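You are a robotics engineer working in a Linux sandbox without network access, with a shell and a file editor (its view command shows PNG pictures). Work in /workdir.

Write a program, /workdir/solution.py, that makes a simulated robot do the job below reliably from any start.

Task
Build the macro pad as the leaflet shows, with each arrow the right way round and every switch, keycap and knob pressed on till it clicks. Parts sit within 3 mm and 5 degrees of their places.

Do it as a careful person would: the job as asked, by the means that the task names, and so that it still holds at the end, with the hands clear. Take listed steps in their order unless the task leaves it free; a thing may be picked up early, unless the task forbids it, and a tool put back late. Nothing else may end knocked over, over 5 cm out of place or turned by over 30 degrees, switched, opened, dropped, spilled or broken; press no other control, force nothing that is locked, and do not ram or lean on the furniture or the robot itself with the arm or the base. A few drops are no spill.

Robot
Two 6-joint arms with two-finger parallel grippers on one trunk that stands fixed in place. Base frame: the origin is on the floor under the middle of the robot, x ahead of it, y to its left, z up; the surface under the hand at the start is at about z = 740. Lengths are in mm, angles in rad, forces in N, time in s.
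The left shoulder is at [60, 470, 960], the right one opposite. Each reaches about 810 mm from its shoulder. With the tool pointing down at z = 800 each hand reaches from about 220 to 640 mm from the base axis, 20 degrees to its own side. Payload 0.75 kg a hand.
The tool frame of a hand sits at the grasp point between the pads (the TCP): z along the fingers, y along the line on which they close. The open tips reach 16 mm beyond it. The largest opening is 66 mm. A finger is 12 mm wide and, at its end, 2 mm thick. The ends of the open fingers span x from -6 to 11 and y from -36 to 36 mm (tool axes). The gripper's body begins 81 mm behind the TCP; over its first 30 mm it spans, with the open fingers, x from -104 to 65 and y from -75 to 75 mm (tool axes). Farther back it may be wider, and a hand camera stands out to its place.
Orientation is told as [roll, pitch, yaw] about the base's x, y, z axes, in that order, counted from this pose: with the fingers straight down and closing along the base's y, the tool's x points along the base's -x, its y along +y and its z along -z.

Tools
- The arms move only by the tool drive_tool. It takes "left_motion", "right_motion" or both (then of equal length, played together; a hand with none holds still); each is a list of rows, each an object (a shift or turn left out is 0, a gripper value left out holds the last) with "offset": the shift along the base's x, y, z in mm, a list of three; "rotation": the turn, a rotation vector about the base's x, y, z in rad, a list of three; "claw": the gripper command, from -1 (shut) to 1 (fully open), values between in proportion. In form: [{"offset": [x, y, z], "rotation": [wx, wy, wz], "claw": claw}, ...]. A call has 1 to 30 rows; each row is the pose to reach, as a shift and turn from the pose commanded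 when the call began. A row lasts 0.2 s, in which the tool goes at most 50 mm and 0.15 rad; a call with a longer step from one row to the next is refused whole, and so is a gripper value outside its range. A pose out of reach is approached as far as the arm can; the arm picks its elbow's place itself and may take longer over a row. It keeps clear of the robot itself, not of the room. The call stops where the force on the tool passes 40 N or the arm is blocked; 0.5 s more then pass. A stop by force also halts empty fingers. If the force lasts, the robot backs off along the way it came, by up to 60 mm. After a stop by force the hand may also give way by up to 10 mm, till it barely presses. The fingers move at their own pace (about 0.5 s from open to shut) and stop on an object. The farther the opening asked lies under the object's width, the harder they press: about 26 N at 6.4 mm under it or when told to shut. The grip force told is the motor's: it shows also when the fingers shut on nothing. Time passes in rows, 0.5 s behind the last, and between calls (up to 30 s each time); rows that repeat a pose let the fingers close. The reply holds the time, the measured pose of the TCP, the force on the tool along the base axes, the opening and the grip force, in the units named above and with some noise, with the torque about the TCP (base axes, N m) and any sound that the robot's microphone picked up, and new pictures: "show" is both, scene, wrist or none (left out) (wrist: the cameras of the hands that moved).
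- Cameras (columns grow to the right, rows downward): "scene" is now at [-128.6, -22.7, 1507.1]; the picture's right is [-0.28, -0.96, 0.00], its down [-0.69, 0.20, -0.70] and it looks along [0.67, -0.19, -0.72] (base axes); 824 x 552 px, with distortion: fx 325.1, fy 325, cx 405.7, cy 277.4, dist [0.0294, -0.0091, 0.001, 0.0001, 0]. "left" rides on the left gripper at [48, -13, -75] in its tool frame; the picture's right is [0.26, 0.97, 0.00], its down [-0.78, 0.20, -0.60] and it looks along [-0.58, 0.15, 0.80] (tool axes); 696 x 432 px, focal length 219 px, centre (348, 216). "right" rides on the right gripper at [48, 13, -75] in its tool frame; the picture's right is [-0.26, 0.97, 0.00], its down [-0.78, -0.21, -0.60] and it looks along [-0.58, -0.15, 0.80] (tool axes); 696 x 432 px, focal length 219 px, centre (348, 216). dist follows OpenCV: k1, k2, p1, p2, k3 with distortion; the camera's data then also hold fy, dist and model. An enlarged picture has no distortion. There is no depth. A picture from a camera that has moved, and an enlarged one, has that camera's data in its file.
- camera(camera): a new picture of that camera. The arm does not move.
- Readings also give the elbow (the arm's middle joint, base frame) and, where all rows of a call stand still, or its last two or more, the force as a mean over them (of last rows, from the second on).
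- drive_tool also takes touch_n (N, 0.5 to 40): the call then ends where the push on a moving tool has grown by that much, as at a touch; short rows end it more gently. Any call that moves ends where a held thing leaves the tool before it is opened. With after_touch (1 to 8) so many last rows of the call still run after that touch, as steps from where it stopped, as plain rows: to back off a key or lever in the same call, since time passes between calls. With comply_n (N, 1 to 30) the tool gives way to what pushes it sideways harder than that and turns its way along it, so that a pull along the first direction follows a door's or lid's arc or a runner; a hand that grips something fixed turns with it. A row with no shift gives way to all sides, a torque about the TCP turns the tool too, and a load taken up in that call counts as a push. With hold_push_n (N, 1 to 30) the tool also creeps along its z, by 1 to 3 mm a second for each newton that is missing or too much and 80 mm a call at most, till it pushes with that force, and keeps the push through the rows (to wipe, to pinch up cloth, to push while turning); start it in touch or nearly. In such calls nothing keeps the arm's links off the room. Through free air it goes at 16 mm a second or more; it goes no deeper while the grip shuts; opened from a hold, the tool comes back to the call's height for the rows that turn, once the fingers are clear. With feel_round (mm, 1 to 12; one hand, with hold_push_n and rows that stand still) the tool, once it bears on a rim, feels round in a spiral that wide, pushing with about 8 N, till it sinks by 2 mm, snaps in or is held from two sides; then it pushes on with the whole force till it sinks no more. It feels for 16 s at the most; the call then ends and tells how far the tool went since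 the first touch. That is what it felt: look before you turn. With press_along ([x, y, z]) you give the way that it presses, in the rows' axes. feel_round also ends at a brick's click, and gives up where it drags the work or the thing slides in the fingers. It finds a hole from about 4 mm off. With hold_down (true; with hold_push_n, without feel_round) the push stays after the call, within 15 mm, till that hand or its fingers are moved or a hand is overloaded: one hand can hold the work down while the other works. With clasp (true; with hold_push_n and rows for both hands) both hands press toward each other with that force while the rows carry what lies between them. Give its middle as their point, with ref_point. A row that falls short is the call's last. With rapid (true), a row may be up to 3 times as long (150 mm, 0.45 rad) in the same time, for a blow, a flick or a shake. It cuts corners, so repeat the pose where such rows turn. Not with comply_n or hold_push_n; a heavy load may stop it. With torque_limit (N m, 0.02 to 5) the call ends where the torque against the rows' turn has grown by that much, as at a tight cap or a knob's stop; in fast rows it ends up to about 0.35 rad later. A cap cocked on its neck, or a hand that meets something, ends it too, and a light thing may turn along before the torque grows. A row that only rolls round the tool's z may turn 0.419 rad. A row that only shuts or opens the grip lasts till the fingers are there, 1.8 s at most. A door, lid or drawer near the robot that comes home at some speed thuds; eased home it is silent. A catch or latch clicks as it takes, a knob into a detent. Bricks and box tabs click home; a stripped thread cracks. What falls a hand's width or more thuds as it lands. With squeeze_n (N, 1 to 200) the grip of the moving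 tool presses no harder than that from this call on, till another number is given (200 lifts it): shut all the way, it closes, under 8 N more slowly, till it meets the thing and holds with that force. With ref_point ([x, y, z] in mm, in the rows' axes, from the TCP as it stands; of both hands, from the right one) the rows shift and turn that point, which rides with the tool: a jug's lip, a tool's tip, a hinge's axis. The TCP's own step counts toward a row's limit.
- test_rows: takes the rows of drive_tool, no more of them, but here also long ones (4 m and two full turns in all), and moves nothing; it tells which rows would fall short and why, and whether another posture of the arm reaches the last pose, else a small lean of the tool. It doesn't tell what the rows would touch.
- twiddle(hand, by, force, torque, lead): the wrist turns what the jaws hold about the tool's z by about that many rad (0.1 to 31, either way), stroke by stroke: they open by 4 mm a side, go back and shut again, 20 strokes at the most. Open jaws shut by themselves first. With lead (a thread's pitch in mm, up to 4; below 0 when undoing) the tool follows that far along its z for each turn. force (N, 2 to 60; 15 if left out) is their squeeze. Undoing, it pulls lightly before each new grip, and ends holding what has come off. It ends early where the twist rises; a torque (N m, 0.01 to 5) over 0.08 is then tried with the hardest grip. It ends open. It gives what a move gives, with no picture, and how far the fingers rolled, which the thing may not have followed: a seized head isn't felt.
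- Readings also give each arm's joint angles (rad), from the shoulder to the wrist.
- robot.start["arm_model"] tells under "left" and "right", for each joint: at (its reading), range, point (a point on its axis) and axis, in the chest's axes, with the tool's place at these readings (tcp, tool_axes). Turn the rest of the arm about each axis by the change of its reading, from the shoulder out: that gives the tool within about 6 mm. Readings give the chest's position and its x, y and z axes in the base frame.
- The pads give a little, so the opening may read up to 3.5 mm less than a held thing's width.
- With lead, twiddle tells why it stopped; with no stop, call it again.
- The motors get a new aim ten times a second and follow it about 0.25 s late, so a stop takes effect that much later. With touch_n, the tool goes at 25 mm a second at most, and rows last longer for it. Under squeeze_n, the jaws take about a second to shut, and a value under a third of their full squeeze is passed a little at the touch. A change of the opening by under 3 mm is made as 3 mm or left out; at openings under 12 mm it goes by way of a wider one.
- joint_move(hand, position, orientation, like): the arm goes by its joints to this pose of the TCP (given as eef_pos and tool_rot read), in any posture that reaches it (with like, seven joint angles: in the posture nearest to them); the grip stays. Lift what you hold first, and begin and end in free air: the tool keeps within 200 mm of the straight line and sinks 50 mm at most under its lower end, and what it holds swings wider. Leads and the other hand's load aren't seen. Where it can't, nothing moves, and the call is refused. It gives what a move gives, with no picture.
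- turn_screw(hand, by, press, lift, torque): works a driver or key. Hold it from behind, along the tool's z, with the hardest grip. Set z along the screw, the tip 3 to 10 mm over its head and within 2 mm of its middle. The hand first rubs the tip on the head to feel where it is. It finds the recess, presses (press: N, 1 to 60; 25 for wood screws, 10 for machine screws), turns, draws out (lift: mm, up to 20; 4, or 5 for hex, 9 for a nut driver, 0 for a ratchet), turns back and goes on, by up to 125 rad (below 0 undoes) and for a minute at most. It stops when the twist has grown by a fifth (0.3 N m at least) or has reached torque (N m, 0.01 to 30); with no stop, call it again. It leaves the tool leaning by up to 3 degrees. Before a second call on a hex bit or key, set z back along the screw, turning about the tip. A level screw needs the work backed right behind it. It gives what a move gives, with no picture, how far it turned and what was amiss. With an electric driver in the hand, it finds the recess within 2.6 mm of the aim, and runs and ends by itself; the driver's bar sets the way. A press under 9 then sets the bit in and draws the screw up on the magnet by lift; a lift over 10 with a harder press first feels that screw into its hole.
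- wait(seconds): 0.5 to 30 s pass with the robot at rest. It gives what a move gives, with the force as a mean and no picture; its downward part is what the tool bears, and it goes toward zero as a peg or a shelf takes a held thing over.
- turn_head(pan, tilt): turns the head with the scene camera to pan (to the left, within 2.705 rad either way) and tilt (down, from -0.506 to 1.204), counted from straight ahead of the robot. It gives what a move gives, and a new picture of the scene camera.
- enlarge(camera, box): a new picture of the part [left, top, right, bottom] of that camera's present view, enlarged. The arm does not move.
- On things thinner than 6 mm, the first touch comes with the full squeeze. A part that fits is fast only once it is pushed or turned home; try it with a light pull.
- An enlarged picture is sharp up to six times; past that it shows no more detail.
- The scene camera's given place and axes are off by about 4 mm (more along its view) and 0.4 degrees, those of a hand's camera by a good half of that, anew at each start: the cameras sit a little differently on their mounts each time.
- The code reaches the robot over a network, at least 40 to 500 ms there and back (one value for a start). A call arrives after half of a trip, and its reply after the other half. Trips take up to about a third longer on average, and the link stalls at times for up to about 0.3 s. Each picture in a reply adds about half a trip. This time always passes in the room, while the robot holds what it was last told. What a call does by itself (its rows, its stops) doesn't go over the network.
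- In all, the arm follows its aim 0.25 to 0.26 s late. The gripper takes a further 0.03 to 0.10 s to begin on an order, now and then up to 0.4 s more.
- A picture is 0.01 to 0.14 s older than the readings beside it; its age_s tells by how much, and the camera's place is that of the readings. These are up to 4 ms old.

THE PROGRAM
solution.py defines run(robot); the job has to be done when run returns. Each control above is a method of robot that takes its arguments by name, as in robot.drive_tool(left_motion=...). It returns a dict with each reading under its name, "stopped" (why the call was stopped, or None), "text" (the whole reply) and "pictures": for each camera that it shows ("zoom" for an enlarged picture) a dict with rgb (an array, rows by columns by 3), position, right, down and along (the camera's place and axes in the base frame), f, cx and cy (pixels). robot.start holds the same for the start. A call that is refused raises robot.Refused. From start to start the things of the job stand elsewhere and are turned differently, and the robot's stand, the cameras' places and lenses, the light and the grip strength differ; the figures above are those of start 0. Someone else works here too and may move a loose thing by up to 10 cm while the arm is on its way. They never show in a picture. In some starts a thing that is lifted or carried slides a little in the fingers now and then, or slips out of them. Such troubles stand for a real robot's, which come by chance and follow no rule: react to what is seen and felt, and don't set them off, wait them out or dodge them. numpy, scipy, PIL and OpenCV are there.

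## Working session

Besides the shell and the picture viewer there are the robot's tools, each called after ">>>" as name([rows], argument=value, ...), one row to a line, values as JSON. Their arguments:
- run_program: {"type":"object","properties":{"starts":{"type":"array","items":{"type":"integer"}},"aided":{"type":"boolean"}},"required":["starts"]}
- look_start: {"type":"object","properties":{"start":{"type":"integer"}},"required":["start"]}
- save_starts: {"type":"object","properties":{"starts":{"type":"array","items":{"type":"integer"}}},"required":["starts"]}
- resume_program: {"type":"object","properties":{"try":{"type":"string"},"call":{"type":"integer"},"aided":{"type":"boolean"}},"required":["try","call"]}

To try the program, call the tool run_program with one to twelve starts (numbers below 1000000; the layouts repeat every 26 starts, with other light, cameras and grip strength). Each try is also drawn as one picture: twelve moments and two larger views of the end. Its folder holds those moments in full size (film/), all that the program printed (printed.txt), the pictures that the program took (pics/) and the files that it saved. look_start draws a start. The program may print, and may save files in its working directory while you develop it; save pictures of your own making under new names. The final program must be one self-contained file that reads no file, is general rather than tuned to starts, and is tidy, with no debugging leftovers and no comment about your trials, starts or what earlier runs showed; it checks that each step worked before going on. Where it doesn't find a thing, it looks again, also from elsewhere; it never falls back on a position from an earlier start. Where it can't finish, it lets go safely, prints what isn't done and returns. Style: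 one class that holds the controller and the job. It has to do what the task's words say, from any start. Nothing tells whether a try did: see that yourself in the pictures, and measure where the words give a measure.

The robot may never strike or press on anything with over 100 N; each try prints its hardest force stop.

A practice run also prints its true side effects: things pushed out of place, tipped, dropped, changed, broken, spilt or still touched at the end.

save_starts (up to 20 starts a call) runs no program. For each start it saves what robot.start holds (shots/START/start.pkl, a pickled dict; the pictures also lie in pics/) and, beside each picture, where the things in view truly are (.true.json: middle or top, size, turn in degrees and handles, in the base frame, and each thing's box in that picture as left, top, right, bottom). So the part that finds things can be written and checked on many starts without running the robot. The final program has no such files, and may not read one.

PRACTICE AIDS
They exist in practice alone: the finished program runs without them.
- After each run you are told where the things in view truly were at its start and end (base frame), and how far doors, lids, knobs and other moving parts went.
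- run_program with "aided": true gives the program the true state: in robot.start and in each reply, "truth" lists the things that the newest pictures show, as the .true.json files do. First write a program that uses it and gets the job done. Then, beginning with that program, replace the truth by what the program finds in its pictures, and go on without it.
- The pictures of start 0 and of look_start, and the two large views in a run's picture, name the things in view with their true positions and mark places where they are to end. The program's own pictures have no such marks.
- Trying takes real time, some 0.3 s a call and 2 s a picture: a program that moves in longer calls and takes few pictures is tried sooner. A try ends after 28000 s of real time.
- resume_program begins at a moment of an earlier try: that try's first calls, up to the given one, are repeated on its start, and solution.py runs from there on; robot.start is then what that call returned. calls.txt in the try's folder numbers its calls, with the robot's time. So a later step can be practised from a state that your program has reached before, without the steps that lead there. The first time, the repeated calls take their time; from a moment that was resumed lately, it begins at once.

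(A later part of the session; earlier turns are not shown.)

```bash
cd /workdir && cat src/d_arm.py src/e_scene.py src/f_plan.py
```

```text
# ---------------------------------------------------------------- the arms' kinematics

def arm_of(model, chest):
    """The six joints of an arm in the base frame, with the tool's pose at the model's joint angles."""
    used = [index for index, (low, high) in enumerate(model["range"]) if high > low]
    points, axes = apply(chest, model["point"])[used], np.array(model["axis"])[used] @ chest[:3, :3].T
    tool = np.eye(4)
    tool[:3, :3] = Rotation.from_matrix(np.array(model["tool_axes"]).T).as_matrix()
    tool[:3, 3] = model["tcp"]
    tool = chest @ tool
    links = norm(np.diff([points[1], points[2], points[4], tool[:3, 3]], axis=0))
    arm = Record(points=points, axes=axes / norm(axes)[:, None], tool=tool, shoulder=points[1], links=links,
                 at=np.array(model["at"])[used], limits=np.array(model["range"])[used])
    arm.zero = arm.at[:5] - bends(arm, tool)
    return arm


def chain(arm, angles):
    """The tool's pose at these joint angles, and its shift and turn per radian of each joint."""
    frame, points, axes = np.eye(4), [], []
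    for point, axis, angle in zip(arm.points, arm.axes, angles - arm.at):
        points.append(apply(frame, point))
        axes.append(frame[:3, :3] @ axis)
        turn = pose(turn=axis * angle)
        turn[:3, 3] = point - turn[:3, :3] @ point
        frame = frame @ turn
    tool = frame @ arm.tool
    return tool, np.c_[np.cross(axes, tool[:3, 3] - points), axes].T


def wrist_of(arm, tool):
    """The wrist's middle as seen from the shoulder."""
    return tool[:3, 3] - arm.links[2] * tool[:3, 2] - arm.shoulder


def bends(arm, tool):
    """The first five joint angles, up to constants, from the triangle of shoulder, elbow and wrist."""
    upper, lower, _ = arm.links
    wrist = wrist_of(arm, tool)
    span = min(norm(wrist), upper + lower - 1)
    bearing, slope = np.arctan2(wrist[1], wrist[0]), np.arcsin(wrist[2] / norm(wrist))
    rise = slope + np.arccos((upper ** 2 + span ** 2 - lower ** 2) / (2 * upper * span))
    fall = slope - np.arccos((lower ** 2 + span ** 2 - upper ** 2) / (2 * lower * span))
    ahead, left, up = tool[:3, 2] @ (flat(0, 0, 0, bearing) @ pose(turn=(0, -fall, 0)))[:3, :3]
    side = np.sign(arm.axes[0, 2])
    return np.array([side * bearing, -rise, rise - fall, side * np.arctan2(left, -up), np.arccos(np.clip(ahead, -1, 1))])


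def solve(arm, tool):
    """The joint angles for a pose of the tool, with the elbow up."""
    angles = np.r_[bends(arm, tool) + arm.zero, 0.0]
    reached, slopes = chain(arm, angles)
    angles[5] = gap(reached, tool)[3:] @ slopes[3:, 5]
    scale = np.array([1, 1, 1, 200, 200, 200.0])
    for _ in range(2):
        reached, slopes = chain(arm, angles)
        slopes = slopes * scale[:, None]
        step = np.linalg.solve(slopes.T @ slopes + 4 * np.eye(6), slopes.T @ (gap(reached, tool) * scale))
        angles = angles + np.clip(step, -0.02, 0.02)
    return angles


# ---------------------------------------------------------------- finding things on the bench

BENCH_CORNER, BENCH_CELLS, CELL = np.array([220.0, -480.0]), (340, 480), 2.0


def bench_points(cells, height):
    cells = np.asarray(cells, float)
    return np.concatenate([BENCH_CORNER + CELL * cells, np.full(cells.shape[:-1] + (1,), height)], -1)


def bench_cells(points):
    cells = np.clip(np.rint((points[..., :2] - BENCH_CORNER) / CELL), 0, np.subtract(BENCH_CELLS, 1)).astype(int)
    return cells[..., 0], cells[..., 1]


def bench_pixels(view, height):
    return project(view, bench_points(np.moveaxis(np.indices(BENCH_CELLS), 0, -1), height)).astype(np.float32)


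def disc(radius):
    return cv2.getStructuringElement(cv2.MORPH_ELLIPSE, (2 * round(radius / CELL) + 1,) * 2)


def grown(mask, radius):
    return cv2.dilate(mask.astype(np.uint8), disc(radius)) > 0


def share_within(mask, radius, beyond=0):
    """For each cell, the share of the mask in a disc or a ring round it."""
    window = disc(radius).astype(np.float32)
    if beyond:
        window -= np.pad(disc(beyond), (len(window) - len(disc(beyond))) // 2)
    return cv2.filter2D(mask.astype(np.float32), -1, window / window.sum(), borderType=cv2.BORDER_CONSTANT)


def bench_map(view, height):
    """A view laid out from above on a level: its tints, its brightness against the wood's, and where it shows wood."""
    pixels = bench_pixels(view, height)
    logs = cv2.remap(cue_image(view, 0, 1.3), pixels, None, cv2.INTER_LINEAR)
    seen = inside(view, pixels, 2) & (logs[..., 1] > 2.7)
    tint = logs[..., ::2] - logs[..., 1:2]
    wooden = seen & (norm(tint - (0.15, -0.26)) < 0.15)
    offset, light = tint - np.median(tint[wooden], 0), logs[..., 1] - np.median(logs[wooden, 1])
    wooden = seen & (offset[..., 1] > -0.3) & (offset[..., 1] < 0.14) & (np.abs(offset[..., 0]) < 0.2) & (light > -0.9)
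    redness = share_within(np.where(wooden, offset @ (1, 0.45), 0), 6) / np.maximum(share_within(wooden, 6), 0.3)
    return Record(tint=tint, light=light, seen=seen, wood=wooden, bare=wooden & (redness < 0.035), height=height)


def tinted(bench, name, radius):
    return bench.seen & (norm(bench.tint - TINTS[name]) < radius)


def peaks_of(bench, merit, least, count):
    peaks = []
    while len(peaks) < count and merit.max() > least:
        row, column = np.unravel_index(merit.argmax(), merit.shape)
        peaks.append((bench_points((row, column), bench.height), merit.max()))
        cv2.circle(merit, (int(column), int(row)), int(14 / CELL), 0, -1)
    return peaks


def small_leads(bench, thing, known):
    """Places where the colours of a small part show, with bare bench or known things round them."""
    grey = tinted(bench, "grey", 0.14) & (bench.light < 0.2) & ~bench.wood
    stems = share_within(bench.seen & (bench.tint[..., 0] > 0.42) & (bench.tint[..., 1] > -0.45), 4)
    if thing.kind == "switch":
        merit = share_within(grey, 8) * np.minimum(8 * cv2.dilate(stems, disc(6)), 1)
    elif thing.name == "silver":
        merit = share_within(grey, 8) * (cv2.dilate(stems, disc(6)) < 0.03)
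    else:
        merit = share_within(tinted(bench, thing.name, 0.3), 8)
    return peaks_of(bench, merit * (share_within(bench.wood | known, 26, 18) > 0.65) * ~known, 0.3, 12)


def large_leads(bench, thing):
    """Middle and direction of the patches that have a large part's colour and about its size."""
    if thing.kind == "plate":
        mask = tinted(bench, "grey", 0.12) & (bench.light > 0.1)
    else:
        mask = tinted(bench, thing.kind, 0.24)
    mask = cv2.morphologyEx(cv2.morphologyEx(mask.astype(np.uint8), cv2.MORPH_CLOSE, disc(2)), cv2.MORPH_OPEN, disc(2))
    leads = []
    for outline in cv2.findContours(mask, cv2.RETR_EXTERNAL, cv2.CHAIN_APPROX_NONE)[0]:
        corners = bench_points(cv2.boxPoints(cv2.minAreaRect(outline))[:, ::-1], bench.height)
        short, long = sorted(np.diff(corners[:3], axis=0), key=norm)
        if 35 < norm(short) < 130 and 80 < norm(long) < 190:
            leads.append((corners.mean(0), np.arctan2(long[1], long[0])))
    return leads


def fit_on_level(view, shape, starts, reach, spread):
    """The best fit near any of some poses, all of one height, that may be `reach` mm off."""
    scale, height = view.f / norm(starts[0][:3, 3] - view.frame[:3, 3]), starts[0][2, 3]
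    results = [Record(frame=starts[0], score=0.0)]
    for start in search(view, shape, starts, reach * scale, int(1 + reach * scale / 15), 6):
        start[:3, 3] = on_level(view, project(view, start[:3, 3]), height)
        results.append(fit([view], shape, start, spread, (8, 5, 3) if reach * scale > 15 else (5, 3)))
    return max(results, key=lambda found: found.score)


def distinct(sightings, least):
    """The sightings that are good enough and not of the same thing, the best first."""
    kept = []
    for found in sorted(sightings, key=lambda found: -found.score):
        if found.score >= least and all(norm(gap(found.frame, other.frame)[:3]) > 12 for other in kept):
            kept.append(found)
    return kept


def find_small(view, bench, thing, known):
    """All sightings of a kind of small part."""
    sightings = []
    for place, merit in small_leads(bench, thing, known):
        starts = [flat(*place[:2], TABLE, yaw) for yaw in np.arange(0, 2 * np.pi / thing.symmetry - 0.01, np.pi / 8)]
        part = cropped(view, place + block(50, 50, -10, 10), 8)
        sightings.append(fit_on_level(part, thing.shape, starts, 7, [5, 5, 0.1, 0.002, 0.002, 0.3]))
        sightings[-1].score *= min(1.0, 0.3 + merit)
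    return distinct(sightings, 0.2)


def find_large(view, bench, thing):
    """All sightings of the case, which stands on the bench, or of the board or plate, which may lie on something."""
    sightings = []
    for place, yaw in large_leads(bench, thing):
        if thing.kind == "case":
            starts = [flat(*place[:2], TABLE, yaw + turn + skew) for turn in (0, np.pi) for skew in np.linspace(-0.15, 0.15, 7)]
            spread = [9, 9, 0.1, 0.002, 0.002, 0.1]
        else:
            starts = [flat(*place, yaw + turn + skew) @ pose(turn=(roll, pitch, 0)) for turn in (0, np.pi)
                      for skew in (-0.08, 0, 0.08) for roll in (-0.3, 0, 0.3) for pitch in (-0.18, 0, 0.18)]
            spread = [9, 9, 5, 0.2, 0.2, 0.1]
        sightings.append(fit_on_level(cropped(view, place + block(190, 190, -15, 25), 8), thing.shape, starts, 14, spread))
    return distinct(sightings, 0.2)


def covered(view, height, bodies):
    """The cells of a level that these bodies (sets of points) hide in a view, with a margin."""
    mask = np.zeros(view.rgb.shape[:2], np.uint8)
    for points in bodies:
        cv2.fillConvexPoly(mask, cv2.convexHull(project(view, points).astype(np.int32)), 1)
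    return cv2.remap(mask, bench_pixels(view, height), None, cv2.INTER_NEAREST) > 0


def clutter_of(bench, known):
    """A guess at the height of all that is neither bare bench nor a part: half as high as it reaches in the view."""
    other = (~bench.bare & ~grown(known, 4)).astype(np.uint8)
    wooden = cv2.morphologyEx(other & bench.wood, cv2.MORPH_OPEN, disc(4))
    other = cv2.morphologyEx(cv2.morphologyEx(other & ~bench.wood, cv2.MORPH_OPEN, np.ones((2, 2))), cv2.MORPH_CLOSE, disc(4))
    other = (other > 0) | grown(wooden, 10)
    runs = np.cumsum((~other).ravel("F") | (np.arange(other.size) % len(other) == 0))
    reach = CELL * np.bincount(runs)[runs].reshape(other.shape, order="F")
    return np.where(other, np.where(bench.seen, np.maximum(0.5 * reach, 12), 12), 0).astype(np.float32)


# ---------------------------------------------------------------- grasps, reach and room

TILTS = 0.15 * np.arange(-5, 6)
DETOUR, OUT_OF_REACH = 4.0, 1000.0


def grasps_at(places, low):
    """Poses of the tool on a part for each place (x, y, yaw) and each tilt, the fingertips' lowest corner at `low`."""
    return np.array([[flat(x, y, low + 4.6 * abs(np.sin(tilt)) + 2.5 * np.cos(tilt), yaw) @ pose(turn=(0, tilt, 0))
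                      @ DOWNWARD @ flat(-3, 0, 2.5 - FINGERTIP) for tilt in TILTS] for x, y, yaw in places])


def all_round(count, x=0.0, y=0.0):
    return [(x, y, yaw) for yaw in np.arange(count) * 2 * np.pi / count]


def kind(boxes, width, grasps, least, symmetry=1, drop=0.0, lean=0.0):
    """Boxes are given as middle, half size and rounding; `least` is the score that a sighting needs. A part that
    snaps on is tipped by `lean` to find its seat, and then sinks by `drop`."""
    return dict(boxes=np.array(boxes, float), width=width, grasps=grasps, least=least, symmetry=symmetry, drop=drop, lean=lean)


CASE_WALLS = [place for side in (1, -1) for turn in (0, np.pi)
              for place in ((side * 65.8, 0, turn + np.pi / 2), (23, side * 31.8, turn), (-23, side * 31.8, turn))]
SHAFTS = all_round(12, *KNOB_SPOTS["gold"]) + all_round(12, *KNOB_SPOTS["silver"])
KINDS = {
    "case": kind([(0, 0, 10.3, 69.3, 35.3, 10.3, 0), (0, -37, 6, 30, 3, 6, 0)], 7.0, grasps_at(CASE_WALLS, 13.6), 0.38),
    "board": kind([(0, 0, 1, 62, 28, 1, 0), (40, 0, 9.3, 6, 19.5, 9.3, 0)], 6.0, grasps_at(SHAFTS, 9.0), 0.42),
    "plate": kind([(0, 0, 2.5, 62, 28, 2.5, 0)], 56.0, grasps_at(all_round(2), 0.6), 0.5),
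    "switch": kind([(0, 0, 5.8, 7.3, 7.3, 5.8, 0)], 13.5, grasps_at(all_round(4), 7.0), 0.44, 4, 5.0, 0.14),
    "cap": kind([(0, 0, 5.6, 8.5, 8.5, 5.6, 2.4)], 18.0, grasps_at(all_round(4), 2.6), 0.52, 4, 2.9, 0.14),
    "knob": kind([(0, 0, 7.8, 9.5, 9.5, 7.8, 9.5)], 19.0, grasps_at(all_round(16), 4.5), 0.44, 16, 10.0, 0.3),
}


def strain(arm, tools, lean=0.0, caution=1.0):
    """How awkward poses are for an arm: stretched out, with the wrist straight, or rolled near its stop."""
    upper, lower, hand = arm.links
    along, closing, tip = tools[..., :3, 2], tools[..., :3, 1], tools[..., :3, 3] - arm.shoulder
    cost = 0.0
    for angle in {0.0, lean}:
        outward = tip * [1, 1, 0] / norm(tip[..., :2])[..., None]
        ahead = np.sum(along * outward, -1, keepdims=True)
        pointing = along + (np.cos(angle) - 1) * (ahead * outward + along * UP) \
            + np.sin(angle) * (ahead * UP - along[..., 2:] * outward)
        wrist = tip - hand * pointing
        span = norm(wrist)
        fall = np.arcsin(wrist[..., 2] / span) - np.arccos(np.minimum((lower ** 2 + span ** 2 - upper ** 2) / (2 * lower * span), 1))
        forearm = wrist * [1, 1, 0] * (np.cos(fall) / norm(wrist[..., :2]))[..., None] + np.sin(fall)[..., None] * UP
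        hinge = np.cross(forearm, pointing)
        pitch = np.arctan2(norm(hinge), np.sum(forearm * pointing, -1))
        roll = np.arccos(np.clip(np.sum(hinge * closing, -1) / np.maximum(norm(hinge), 1e-6), -1, 1))
        spare = upper + lower - span
        awkward = np.maximum((80 - spare) / 30, 0) ** 2 + np.maximum((0.65 - pitch) / 0.18, 0) ** 2 + (roll / 3) ** 2
        possible = (spare > 8 + 8 * caution) & (span > 230) & (pitch > 0.2 + 0.12 * caution) & (roll < 2.95 - 0.12 * caution)
        cost = np.maximum(cost, np.where(possible, awkward, OUT_OF_REACH))
    return cost


def hand_points(opening):
    """Points on the fingers and on the gripper's body, in the tool frame."""
    fingers = [(x, side * (opening / 2 + depth), FINGERTIP - up) for side in (1, -1) for up in (0, 5, 10, 16, 24, 34, 46)
               for x in np.linspace(-1.4 - 0.35 * up, 8.5 + 0.21 * up, 3) for depth in (0.1 * up, 1.4 + 0.43 * up)]
    body = [(x, y, -81) for x in (-104, -50, 0, 65) for y in (-75, 0, 75)] + [(60, y, -60) for y in (-25, 25)]
    return np.array(fingers + body)


def distance_to(points, boxes):
    """From points to the nearest of some boxes."""
    rounding = boxes[:, 6]
    beyond = np.abs(points[..., None, :] - boxes[:, :3]) - boxes[:, 3:6] + rounding[:, None] * [1, 1, 0]
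    sideways = norm(np.maximum(beyond[..., :2], 0)) - rounding
    return np.hypot(np.maximum(sideways, 0), np.maximum(beyond[..., 2], 0)).min(-1)


def crowding(tools, opening, things, clutter):
    """How near the hand comes to things, to other clutter and, with its body, to the bench."""
    points = hand_points(opening) @ np.swapaxes(tools[..., :3, :3], -1, -2) + tools[..., None, :3, 3]
    clear = np.minimum(points[..., -14:, 2].min(-1) - TABLE - 25, 9)
    for thing in things:
        clear = np.minimum(clear, distance_to(apply(inverse(thing.frame), points), thing.boxes).min(-1))
    cost = 3 * np.maximum((6 - clear) / 4, 0) ** 2 + 30 * (clear < 0.4)
    for radius, weight in ((0, 6), (6, 2), (14, 0.7)):
        heights = cv2.dilate(clutter, disc(radius))[bench_cells(points)]
        cost = cost + weight * np.any((heights > 0) & (points[..., 2] < TABLE + heights), -1)
    return cost


def footprint(boxes):
    """Points all over the ground plan of some boxes."""
    return np.array([(x + a, y + b, 0) for x, y, _, long, wide, _, _ in boxes
                     for a in np.linspace(-long, long, int(long / 5) + 2) for b in np.linspace(-wide, wide, int(wide / 5) + 2)])


def room_map(things, clutter, front):
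    """For each cell of the bench, the distance to the nearest thing, clutter or the bench's front."""
    taken = (clutter > 0).astype(np.uint8)
    taken[:int((front - BENCH_CORNER[0]) / CELL)] = 1
    for thing in things:
        rows, columns = bench_cells(apply(thing.frame, footprint(thing.boxes)))
        cv2.fillConvexPoly(taken, cv2.convexHull(np.c_[columns, rows].astype(np.int32)), 1)
    return CELL * cv2.distanceTransform(1 - taken, cv2.DIST_L2, 5)


def level_frames(places, yaws):
    frames = np.tile(np.eye(4), (len(places), 1, 1))
    frames[:, :3, :3] = Rotation.from_rotvec(np.outer(yaws, UP)).as_matrix()
    frames[:, :3, 3] = places
    return frames
```

```bash
cd /workdir && cat src/m_core.py
```

```text
# ---------------------------------------------------------------- the controller and the job

STIFFNESS = np.array([45.0, 260.0, 230.0, 13.0, 120.0, 10.0]) * 1000
SAG = np.array([0.0, 0.018, 0.014, 0.025, 0.0, 0.0])
FRICTION = np.array([0.0015, 0.007, 0.007, 0.0015, 0.004, 0.0025])
LOAD_FRICTION = np.array([0.0, 0.007, 0.001, 0.0, 0.0, 0.0])
ARM_DOUBT = np.array([0.012, 0.02, 0.02, 0.04, 0.04, 0.07, 0.01, 0.01, 1.2])
HEAD_DOUBT = np.array([4, 4, 4, 0.007, 0.007, 0.007])
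SIGHT_DOUBT = np.diag(np.array([0.35, 0.35, 0.35, 0.004, 0.004, 0.002]) ** 2)
HOLD_DOUBT, SLIDE_DOUBT = np.array([1.0, 0.4, 0.5, 0.015, 0.03, 0.015]), np.array([3.0, 0.5, 3.0, 0.04, 0.2, 0.1])
CRUISE = TABLE + 50


class Mishap(Exception):
    """A step did not work out; the robot takes a fresh look and plans anew."""


class MacroPadBuilder:
    def __init__(self, robot):
        self.robot, self.chance, self.snapped = robot, np.random.default_rng(0), False
        self.errors, self.doubt, self.things = np.zeros(0), np.zeros((0, 0)), []
        self.clutter, self.front, self.station = None, None, None
        start = robot.start
        chest = pose(start["chest position"], turn_of(np.array(start["chest axes"]).T))
        self.head = Record(name="scene", slot=self.new_slot(HEAD_DOUBT))
        self.hands = [Record(name=name, arm=arm_of(start["arm_model"][name], chest), slot=self.new_slot(ARM_DOUBT),
                             lag=np.zeros(6), slip=np.zeros(6), load=None, parked=False) for name in ("left", "right")]
        self.read(start)
        for hand in self.hands:
            hand.lens = view_of(start["pictures"][hand.name])
            hand.told_mount = hand.mount = inverse(hand.reading) @ hand.lens.frame
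        self.pad = self.new_thing("case", "case", case_shape(), None)
        self.board = self.new_thing("board", "board", board_shape(), flat(0, 0, CASE_FLOOR))
        self.plate = self.new_thing("plate", "plate", plate_shape(), flat(0, 0, BOARD_TOP))
        switches = [self.new_thing("switch", "switch", switch_shape(), flat(*spot, BOARD_TOP)) for spot in KEY_SPOTS]
        caps = [self.new_thing(colour, "cap", cap_shape(colour), flat(*spot, CAP_SEAT))
                for colour, spot in zip(CAP_MARKS, KEY_SPOTS)]
        knobs = [self.new_thing(colour, "knob", knob_shape(), flat(*spot, KNOB_SEAT)) for colour, spot in KNOB_SPOTS.items()]
        for cap in caps:
            cap.symmetry = 4 if CAP_MARKS[cap.name] in ("dot", "square") else 1
        self.steps = [[self.board], [self.plate], switches, caps, knobs]

    # ------------------------------------------------------------ what the robot believes

    def new_slot(self, deviations):
        slot = slice(len(self.errors), len(self.errors) + len(deviations))
        self.errors, self.doubt = np.pad(self.errors, (0, len(deviations))), np.pad(self.doubt, (0, len(deviations)))
        self.doubt[slot, slot] = np.diag(np.square(deviations))
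        return slot

    def new_thing(self, name, sort, shape, seat):
        thing = Record(name=name, kind=sort, shape=shape, seat=seat, seated=False, frame=None, failures=0.0,
                       slot=self.new_slot(np.ones(6)), **KINDS[sort])
        self.things.append(thing)
        return thing

    def believe(self, thing, frame, deviations):
        thing.frame = frame
        self.doubt[thing.slot, :] = self.doubt[:, thing.slot] = 0
        self.loosen(thing, deviations)

    def loosen(self, thing, deviations):
        self.doubt[thing.slot, thing.slot] += np.diag(np.square(deviations))

    def read(self, reply):
        for hand in self.hands:
            turn = Rotation.from_euler("xyz", reply[hand.name + "_tool_rot"]).as_rotvec()
            hand.reading = pose(reply[hand.name + "_eef_pos"], turn) @ DOWNWARD
            hand.angles = solve(hand.arm, hand.reading)
            hand.opening = reply[hand.name + "_opening"]
            hand.force = np.array(reply[hand.name + "_contact_force"])
            hand.joints = list(reply[hand.name + "_joint angles"])
        self.snapped |= any("heard" in line and "snap" in line for line in reply["text"].splitlines())
        return reply

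    def joint_effect(self, hand, angles):
        """How the arm's errors (six offsets, two sags under its weight, the hand's length) bend its joints."""
        effect = np.eye(6, 9)
        effect[[1, 2], [6, 7]] = chain(hand.arm, angles)[1][2, 1:3] / 500
        return effect

    def true_tool(self, hand, angles):
        """Where the tool truly is at these joint readings, and how that depends on the arm's errors."""
        effect, errors = self.joint_effect(hand, angles), self.errors[hand.slot]
        tool, slopes = chain(hand.arm, angles + effect @ errors)
        slopes = slopes @ effect
        slopes[:3, 8] = tool[:3, 2]
        return tool @ flat(0, 0, errors[8]), slopes

    def tool(self, hand):
        return self.true_tool(hand, hand.angles)[0]

    def angles_for(self, hand, tool):
        errors = self.errors[hand.slot]
        angles = solve(hand.arm, tool @ flat(0, 0, -errors[8]))
        return angles - self.joint_effect(hand, angles) @ errors

    def place_view(self, view):
        """Gives a view its camera's true pose and that pose's dependence on the errors."""
        if view.eye is self.head:
            view.frame, view.slopes = moved(view.told, self.errors[self.head.slot]), np.eye(6)
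        else:
            view.tool, slopes = self.true_tool(view.eye, solve(view.eye.arm, view.told @ inverse(view.eye.told_mount)))
            view.frame = view.tool @ view.eye.mount
            view.slopes = lever(view.frame[:3, 3] - view.tool[:3, 3]) @ slopes

    def sight_slopes(self, view, thing):
        slopes = np.zeros((6, len(self.errors)))
        slopes[:, thing.slot] = np.eye(6)
        slopes[:, view.eye.slot] = -lever(thing.frame[:3, 3] - view.frame[:3, 3]) @ view.slopes
        return slopes

    def sight_doubt(self, view, thing):
        slopes, depth = self.sight_slopes(view, thing), 0.004 * np.r_[thing.frame[:3, 3] - view.frame[:3, 3], 0, 0, 0]
        return slopes @ self.doubt @ slopes.T + SIGHT_DOUBT + np.outer(depth, depth)

    def learn(self, view, thing, found):
        """Iterated Kalman update of the cameras' errors and of all poses with one sighting."""
        seen, total = inverse(view.frame) @ found.frame, np.zeros(len(self.errors))
        for _ in range(3):
            slopes = self.sight_slopes(view, thing)
            mix = np.eye(6) + found.firmness @ self.sight_doubt(view, thing)
            gain = self.doubt @ slopes.T @ np.linalg.inv(mix)
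            step = gain @ (found.firmness @ (gap(thing.frame, view.frame @ seen) + slopes @ total) + found.pull) - total
            total += step
            self.errors += step
            for other in self.things:
                if other.frame is not None:
                    other.frame = moved(other.frame, step[other.slot])
            self.place_view(view)
        self.doubt -= gain @ found.firmness @ slopes @ self.doubt
        self.doubt = (self.doubt + self.doubt.T) / 2
        thing.frame = view.frame @ seen

    # ------------------------------------------------------------ looking

    def view_from(self, hand):
        """What a hand's camera would see now, without the picture."""
        view = Record(eye=hand, told=hand.reading @ hand.told_mount, f=hand.lens.f, middle=hand.lens.middle)
        self.place_view(view)
        return view

    def look(self, hand, points, margin):
        """An enlarged picture of a hand's camera that takes in these points with a margin (mm)."""
        camera = self.view_from(hand)
        size = np.array(hand.lens.rgb.shape[1::-1])
        pixels = np.clip(project(camera, points), 0, size)
        border = margin * camera.f / norm(np.mean(points, 0) - camera.frame[:3, 3])
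        half = size / 2 * np.clip(np.max((np.ptp(pixels, axis=0) + 2 * border) / size), 1 / 6, 0.99)
        middle = np.clip((pixels.min(0) + pixels.max(0)) / 2, half, size - half)
        box = np.rint(np.r_[middle - half, middle + half]).astype(int).tolist()
        view = view_of(self.robot.enlarge(camera=hand.name, box=box)["pictures"]["zoom"])
        view.eye, view.told = hand, view.frame
        self.place_view(view)
        view.screens = placed(finger_solids(hand.opening, 0.8), view.tool)
        return view

    def find_fingers(self, hand):
        """Measures where the hand's camera sits, from the open fingertips in its picture."""
        shape = fingertips_shape(hand.opening)
        view = self.look(hand, apply(self.tool(hand), shape.corners), 5)
        view.frame, view.screens = hand.mount, []
        starts = search(view, shape, [flat(0, 0, z) for z in (-4, 0, 4)], 45, coarse=2)
        found = max((fit([view], shape, start, [4, 4, 4, 0.005, 0.005, 0.005]) for start in starts),
                    key=lambda result: result.score)
        if found.score > 0.55:
            hand.mount = inverse(found.frame) @ hand.mount
        return found.score > 0.55

    def match_in(self, view, shape, frame, doubt):
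        """The best fit of a shape near a pose that is known within a covariance."""
        deviations = np.sqrt(np.diag(doubt))
        scale = view.f / norm(frame[:3, 3] - view.frame[:3, 3])
        reach = min(3 * norm(deviations[:3]) * scale, 240)
        radius = norm(shape.corners).max()
        step = max(7 / (radius * scale), 0.04)
        turns = step * np.arange(-int(min(2.5 * deviations[5], 0.8) / step), int(min(2.5 * deviations[5], 0.8) / step) + 1)
        starts = [frame]
        if reach > 12 or len(turns) > 1:
            starts += search(view, shape, [moved(frame, np.r_[0, 0, 0, 0, 0, turn]) for turn in turns], reach,
                             coarse=3 if scale * radius > 45 else 2)
        results = [fit([view], shape, start, 2 * doubt, (18, 9, 5, 3), frame) for start in starts]
        return max(results, key=lambda result: result.score)

    def locate(self, view, thing):
        """Looks for a thing where it is believed to be, and learns from what the view shows of it."""
        screens = view.screens
        view.screens = screens + [solid for other in self.lying(thing) if norm(gap(other.frame, thing.frame)[:3]) < 120
                                  for solid in placed(other.shape.solids, other.frame)]
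        found = self.match_in(view, thing.shape, thing.frame, self.sight_doubt(view, thing))
        if thing.kind == "cap" and thing.symmetry == 1:
            turn = self.arrow_turn(view, thing, found.frame)
            thing.frame = thing.frame @ turn
            found = self.match_in(view, thing.shape, thing.frame, self.sight_doubt(view, thing))
        view.screens = screens
        if found.score >= thing.least:
            self.learn(view, thing, found)
        return found.score >= thing.least

    @staticmethod
    def arrow_turn(view, cap, frame):
        """The quarter turn that lays the model's arrow on the arrow that is seen."""
        return max((flat(0, 0, 0, quarter * np.pi / 2) for quarter in range(4)),
                   key=lambda turn: fit([view], cap.shape, frame @ turn, [0.3, 0.3, 0.3, 0.01, 0.01, 0.02], (4,)).score)

    def sight(self, hand, thing):
        """Looks closely at a thing that may have shifted a little, and at what the hand holds."""
        self.loosen(thing, [2.2, 2.2, 0, 0, 0, 0.02 if not thing.lean else 0.06])
        points = apply(thing.frame, thing.shape.corners)
        margin = 2.5 * np.sqrt(np.trace(self.sight_doubt(self.view_from(hand), thing)[:3, :3]))
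        if hand.load is not None and hand.load.lean:
            points = np.r_[points, apply(self.tool(hand) @ hand.hold, hand.load.shape.corners)]
        view = self.look(hand, points, margin)
        if hand.load is not None:
            self.see_load(hand, view)
        if not self.locate(view, thing):
            raise Mishap(f"the {thing.name} is not where it was")

    def see_load(self, hand, view):
        """Measures how a part sits in the fingers: as it was taken, unless it has slid."""
        thing, start = hand.load, view.tool @ hand.first_hold
        spread = lever(start[:3, 3] - apply(view.tool, (3, 0, 13))) @ np.kron(np.eye(2), view.tool[:3, :3])
        firm, slid = (self.match_in(view, thing.shape, start, spread @ np.diag(doubt ** 2) @ spread.T)
                      for doubt in (HOLD_DOUBT, SLIDE_DOUBT))
        found = slid if slid.score > firm.score + 0.05 else firm
        if found.score < 0.75 * thing.least:
            raise Mishap(f"the {thing.name} sits badly in the fingers")
        hand.hold = inverse(view.tool) @ found.frame
        if found is slid:
            hand.first_hold = hand.hold
        view.screens = view.screens + placed(thing.shape.solids, found.frame)

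    def scene_view(self):
        """The whole bench from the head, put together from six enlarged pictures."""
        whole = view_of(self.read(self.robot.turn_head(pan=0.0, tilt=0.85))["pictures"]["scene"])
        size = np.array(whole.rgb.shape[1::-1]) / 6
        middle = project(whole, (500, 0, TABLE))
        corners = [middle + (size - 4) * (column, row) for column in (-1.5, -0.5, 0.5) for row in (-1, 0)]
        boxes = [np.rint(np.r_[corner - 2, corner - 2 + size]).astype(int).tolist() for corner in corners]
        view = stitched([view_of(self.robot.enlarge(camera="scene", box=box)["pictures"]["zoom"]) for box in boxes])
        view.eye, view.told = self.head, view.frame
        self.place_view(view)
        return view

    def adopt(self, view, things, sightings):
        """Takes the best sightings as the places of things that look alike."""
        sightings = [found for found in sightings if found.score >= things[0].least]
        for thing, found in zip(things, sightings):
            if thing.kind in ("board", "plate"):
                self.believe(thing, found.frame, [30, 30, 8, 0.3, 0.3, 0.3])
            else:
                self.believe(thing, flat(*found.frame[:2, 3], TABLE, yaw_of(found.frame)), [30, 30, 0.2, 0.002, 0.002, 0.1])
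            found.frame = view.frame @ inverse(view.first_frame) @ found.frame
            self.learn(view, thing, found)
            self.loosen(thing, [0, 0, 3, 0.04, 0.04, 0] if thing.kind in ("board", "plate") else np.zeros(6))

    def find_things(self, view):
        """Searches a view for all things whose place is not known."""
        missing = self.missing()
        for thing in missing:
            if not thing.lean:
                view.first_frame = view.frame
                self.adopt(view, [thing], find_large(view, bench_map(view, TABLE + 10), thing))
        bench = bench_map(view, TABLE + 10)
        known = covered(view, bench.height, [apply(thing.frame, thing.shape.corners) for thing in self.lying()])
        for name in dict.fromkeys(thing.name for thing in missing if thing.lean):
            alike, view.first_frame = [thing for thing in missing if thing.name == name], view.frame
            self.adopt(view, alike, find_small(view, bench, alike[0], known))

    def survey(self):
        """Clears the view, forgets where things were and finds them anew."""
        for hand in self.hands:
            self.park(hand)
        view = self.scene_view()
        for thing in self.things:
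            thing.frame = None
        self.find_things(view)
        bodies = [apply(thing.frame, thing.shape.corners) for thing in self.lying()]
        self.clutter = clutter_of(bench_map(view, TABLE), covered(view, TABLE, bodies))
        if self.front is None and bodies:
            self.front = np.concatenate(bodies)[:, 0].min() - 6

    # ------------------------------------------------------------ moving

    def command(self, hand):
        """The pose to ask for so that the joints come to their planned angles in spite of weight and friction."""
        levers = -chain(hand.arm, hand.plan)[1][2] / 500
        friction = hand.slip * (FRICTION + LOAD_FRICTION * np.abs(levers))
        return chain(hand.arm, hand.plan - SAG * levers + friction + hand.lag)[0]

    def reset_aim(self, hand):
        """Sets the commanded pose outright, since rows only tell changes to it."""
        hand.plan = hand.angles
        hand.aim = self.command(hand)
        turn = Rotation.from_matrix((hand.aim @ DOWNWARD)[:3, :3]).as_euler("xyz")
        try:
            self.read(self.robot.joint_move(hand=hand.name, position=hand.aim[:3, 3].tolist(), orientation=turn.tolist(),
                                            like=hand.joints))
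        except self.robot.Refused:
            hand.aim = hand.reading

    def drive(self, hand, stops, opening=None, pace=38.0, **options):
        """Leads a hand through postures (joint angles), in rows of at most `pace` mm."""
        aims = []
        for stop in stops:
            last = hand.plan
            speeds = np.array([chain(hand.arm, last + share * (stop - last))[1] @ (stop - last) for share in (0, 0.5, 1)])
            count = int(max(norm(speeds[:, :3]).max() / pace, norm(speeds[:, 3:]).max() / 0.115)) + 1
            for hand.plan in np.linspace(last, stop, count + 1)[1:]:
                hand.slip = np.clip(hand.slip + (stop - last) / count / 0.001, -1, 1)
                aims.append(self.command(hand))
        while aims:
            origin, rows = hand.aim, []
            while aims and len(rows) < 30 and (not rows or norm(rows[-1]["rotation"]) < 1.6):
                step = gap(hand.aim, aims[0])
                excess = max(norm(step[:3]) / 49, norm(step[3:]) / 0.145)
                hand.aim = aims.pop(0) if excess <= 1 else moved(hand.aim, step / np.ceil(excess))
                step = gap(origin, hand.aim)
                rows.append({"offset": step[:3].tolist(), "rotation": step[3:].tolist()})
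            if opening is not None:
                rows[0]["claw"] = opening / 33 - 1
            reply = self.read(self.robot.drive_tool(**{hand.name + "_motion": rows}, **options))
            if reply["stopped"]:
                hand.plan, hand.aim = hand.angles, hand.reading
                raise Mishap(reply["stopped"])
            if hand.load is not None and not self.holds(hand):
                hand.plan = solve(hand.arm, hand.aim) if aims else hand.plan
                raise Mishap(f"the {hand.load.name} has slipped out")

    @staticmethod
    def holds(hand):
        return hand.opening > hand.load.width - 4.2

    def travel(self, hand, *tools, opening=None):
        stops = [self.angles_for(hand, tool) for tool in tools]
        self.drive(hand, stops + stops[-1:] * 2, opening)

    def grip(self, hand, opening, **options):
        self.drive(hand, [hand.plan] * 3, opening, **options)

    def bearing(self, hand, tool, force):
        """The posture to aim for so that the tool, held back at this pose, exerts a force."""
        angles = self.angles_for(hand, tool)
        return angles + np.asarray(force, float) @ chain(hand.arm, angles)[1][:3] / STIFFNESS

    def way_down(self, hand, goal, height):
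        """Postures that come down on a pose so that every joint slides the same way each time."""
        target = self.angles_for(hand, goal)
        above = self.angles_for(hand, raised(goal, height)) - target
        slack = np.where(above < -0.001, -1, 1) * np.maximum([0.002, 0, 0.007, 0.003, 0, 0.003] - np.abs(above), 0)
        return [target + share * (above + slack) for share in (1, 1, 0.55, 0.2, 0, 0, 0)]

    def settle(self, hand, goal, sideways, upright, tries, height=12.0):
        """Comes down on a pose again and again, learning how the joints trail, until the tool is near enough."""
        for _ in range(tries):
            self.drive(hand, self.way_down(hand, goal, height))
            error = gap(goal, self.tool(hand))
            if norm(error[:2]) < sideways and abs(error[2]) < upright and norm(error[3:]) < 0.015:
                return
            hand.lag = hand.lag + 0.6 * np.clip(hand.plan - hand.angles, -0.015, 0.015)
        if norm(error[:3]) > 4.5:
            raise Mishap("the hand does not get to its place")

    def cruising(self, hand, tool):
        """The pose, raised so that the fingers and their load pass over everything on the bench."""
        points = hand_points(hand.opening)[:-14]
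        if hand.load is not None:
            points = np.r_[points, apply(hand.hold, hand.load.shape.corners)]
        return raised(tool, max(CRUISE - apply(tool, points)[:, 2].min(), 0))

    def way_across(self, hand, goal):
        here = self.true_tool(hand, hand.plan)[0]
        step = gap(here, goal)
        if norm(step[:2]) < 12 and norm(step[3:]) < 0.15:
            return []
        start, end = (self.angles_for(hand, self.cruising(hand, tool)) for tool in (here, goal))
        count = 2 + int(max(norm(step[:3]) / 110, np.abs(end - start).max() / 0.8))
        return [self.angles_for(hand, self.cruising(hand, self.true_tool(hand, angles)[0]))
                for angles in np.linspace(start, end, count)]

    def park(self, hand):
        """Takes a hand to its own side, out of the head's view and the other hand's way."""
        if not hand.parked:
            goal = flat(270, 0.92 * hand.arm.shoulder[1], 1020) @ DOWNWARD
            self.drive(hand, self.way_across(hand, goal) + [self.angles_for(hand, goal)])
            hand.parked = True

    def fly(self, hand, goal, opening=None):
        """Takes a hand over everything on the bench to a pose in free air."""
        self.park(self.hands[hand is self.hands[0]])
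        hand.parked, hand.lag = False, 0.6 * hand.lag
        self.drive(hand, self.way_across(hand, goal) + self.way_down(hand, goal, 10), opening)
        error = gap(goal, self.tool(hand))
        if norm(error[:3]) > 18 or norm(error[3:]) > 0.12:
            raise Mishap("the arm has fallen short")
        hand.lag = hand.lag + 0.4 * np.clip(hand.plan - hand.angles, -0.015, 0.015)
```

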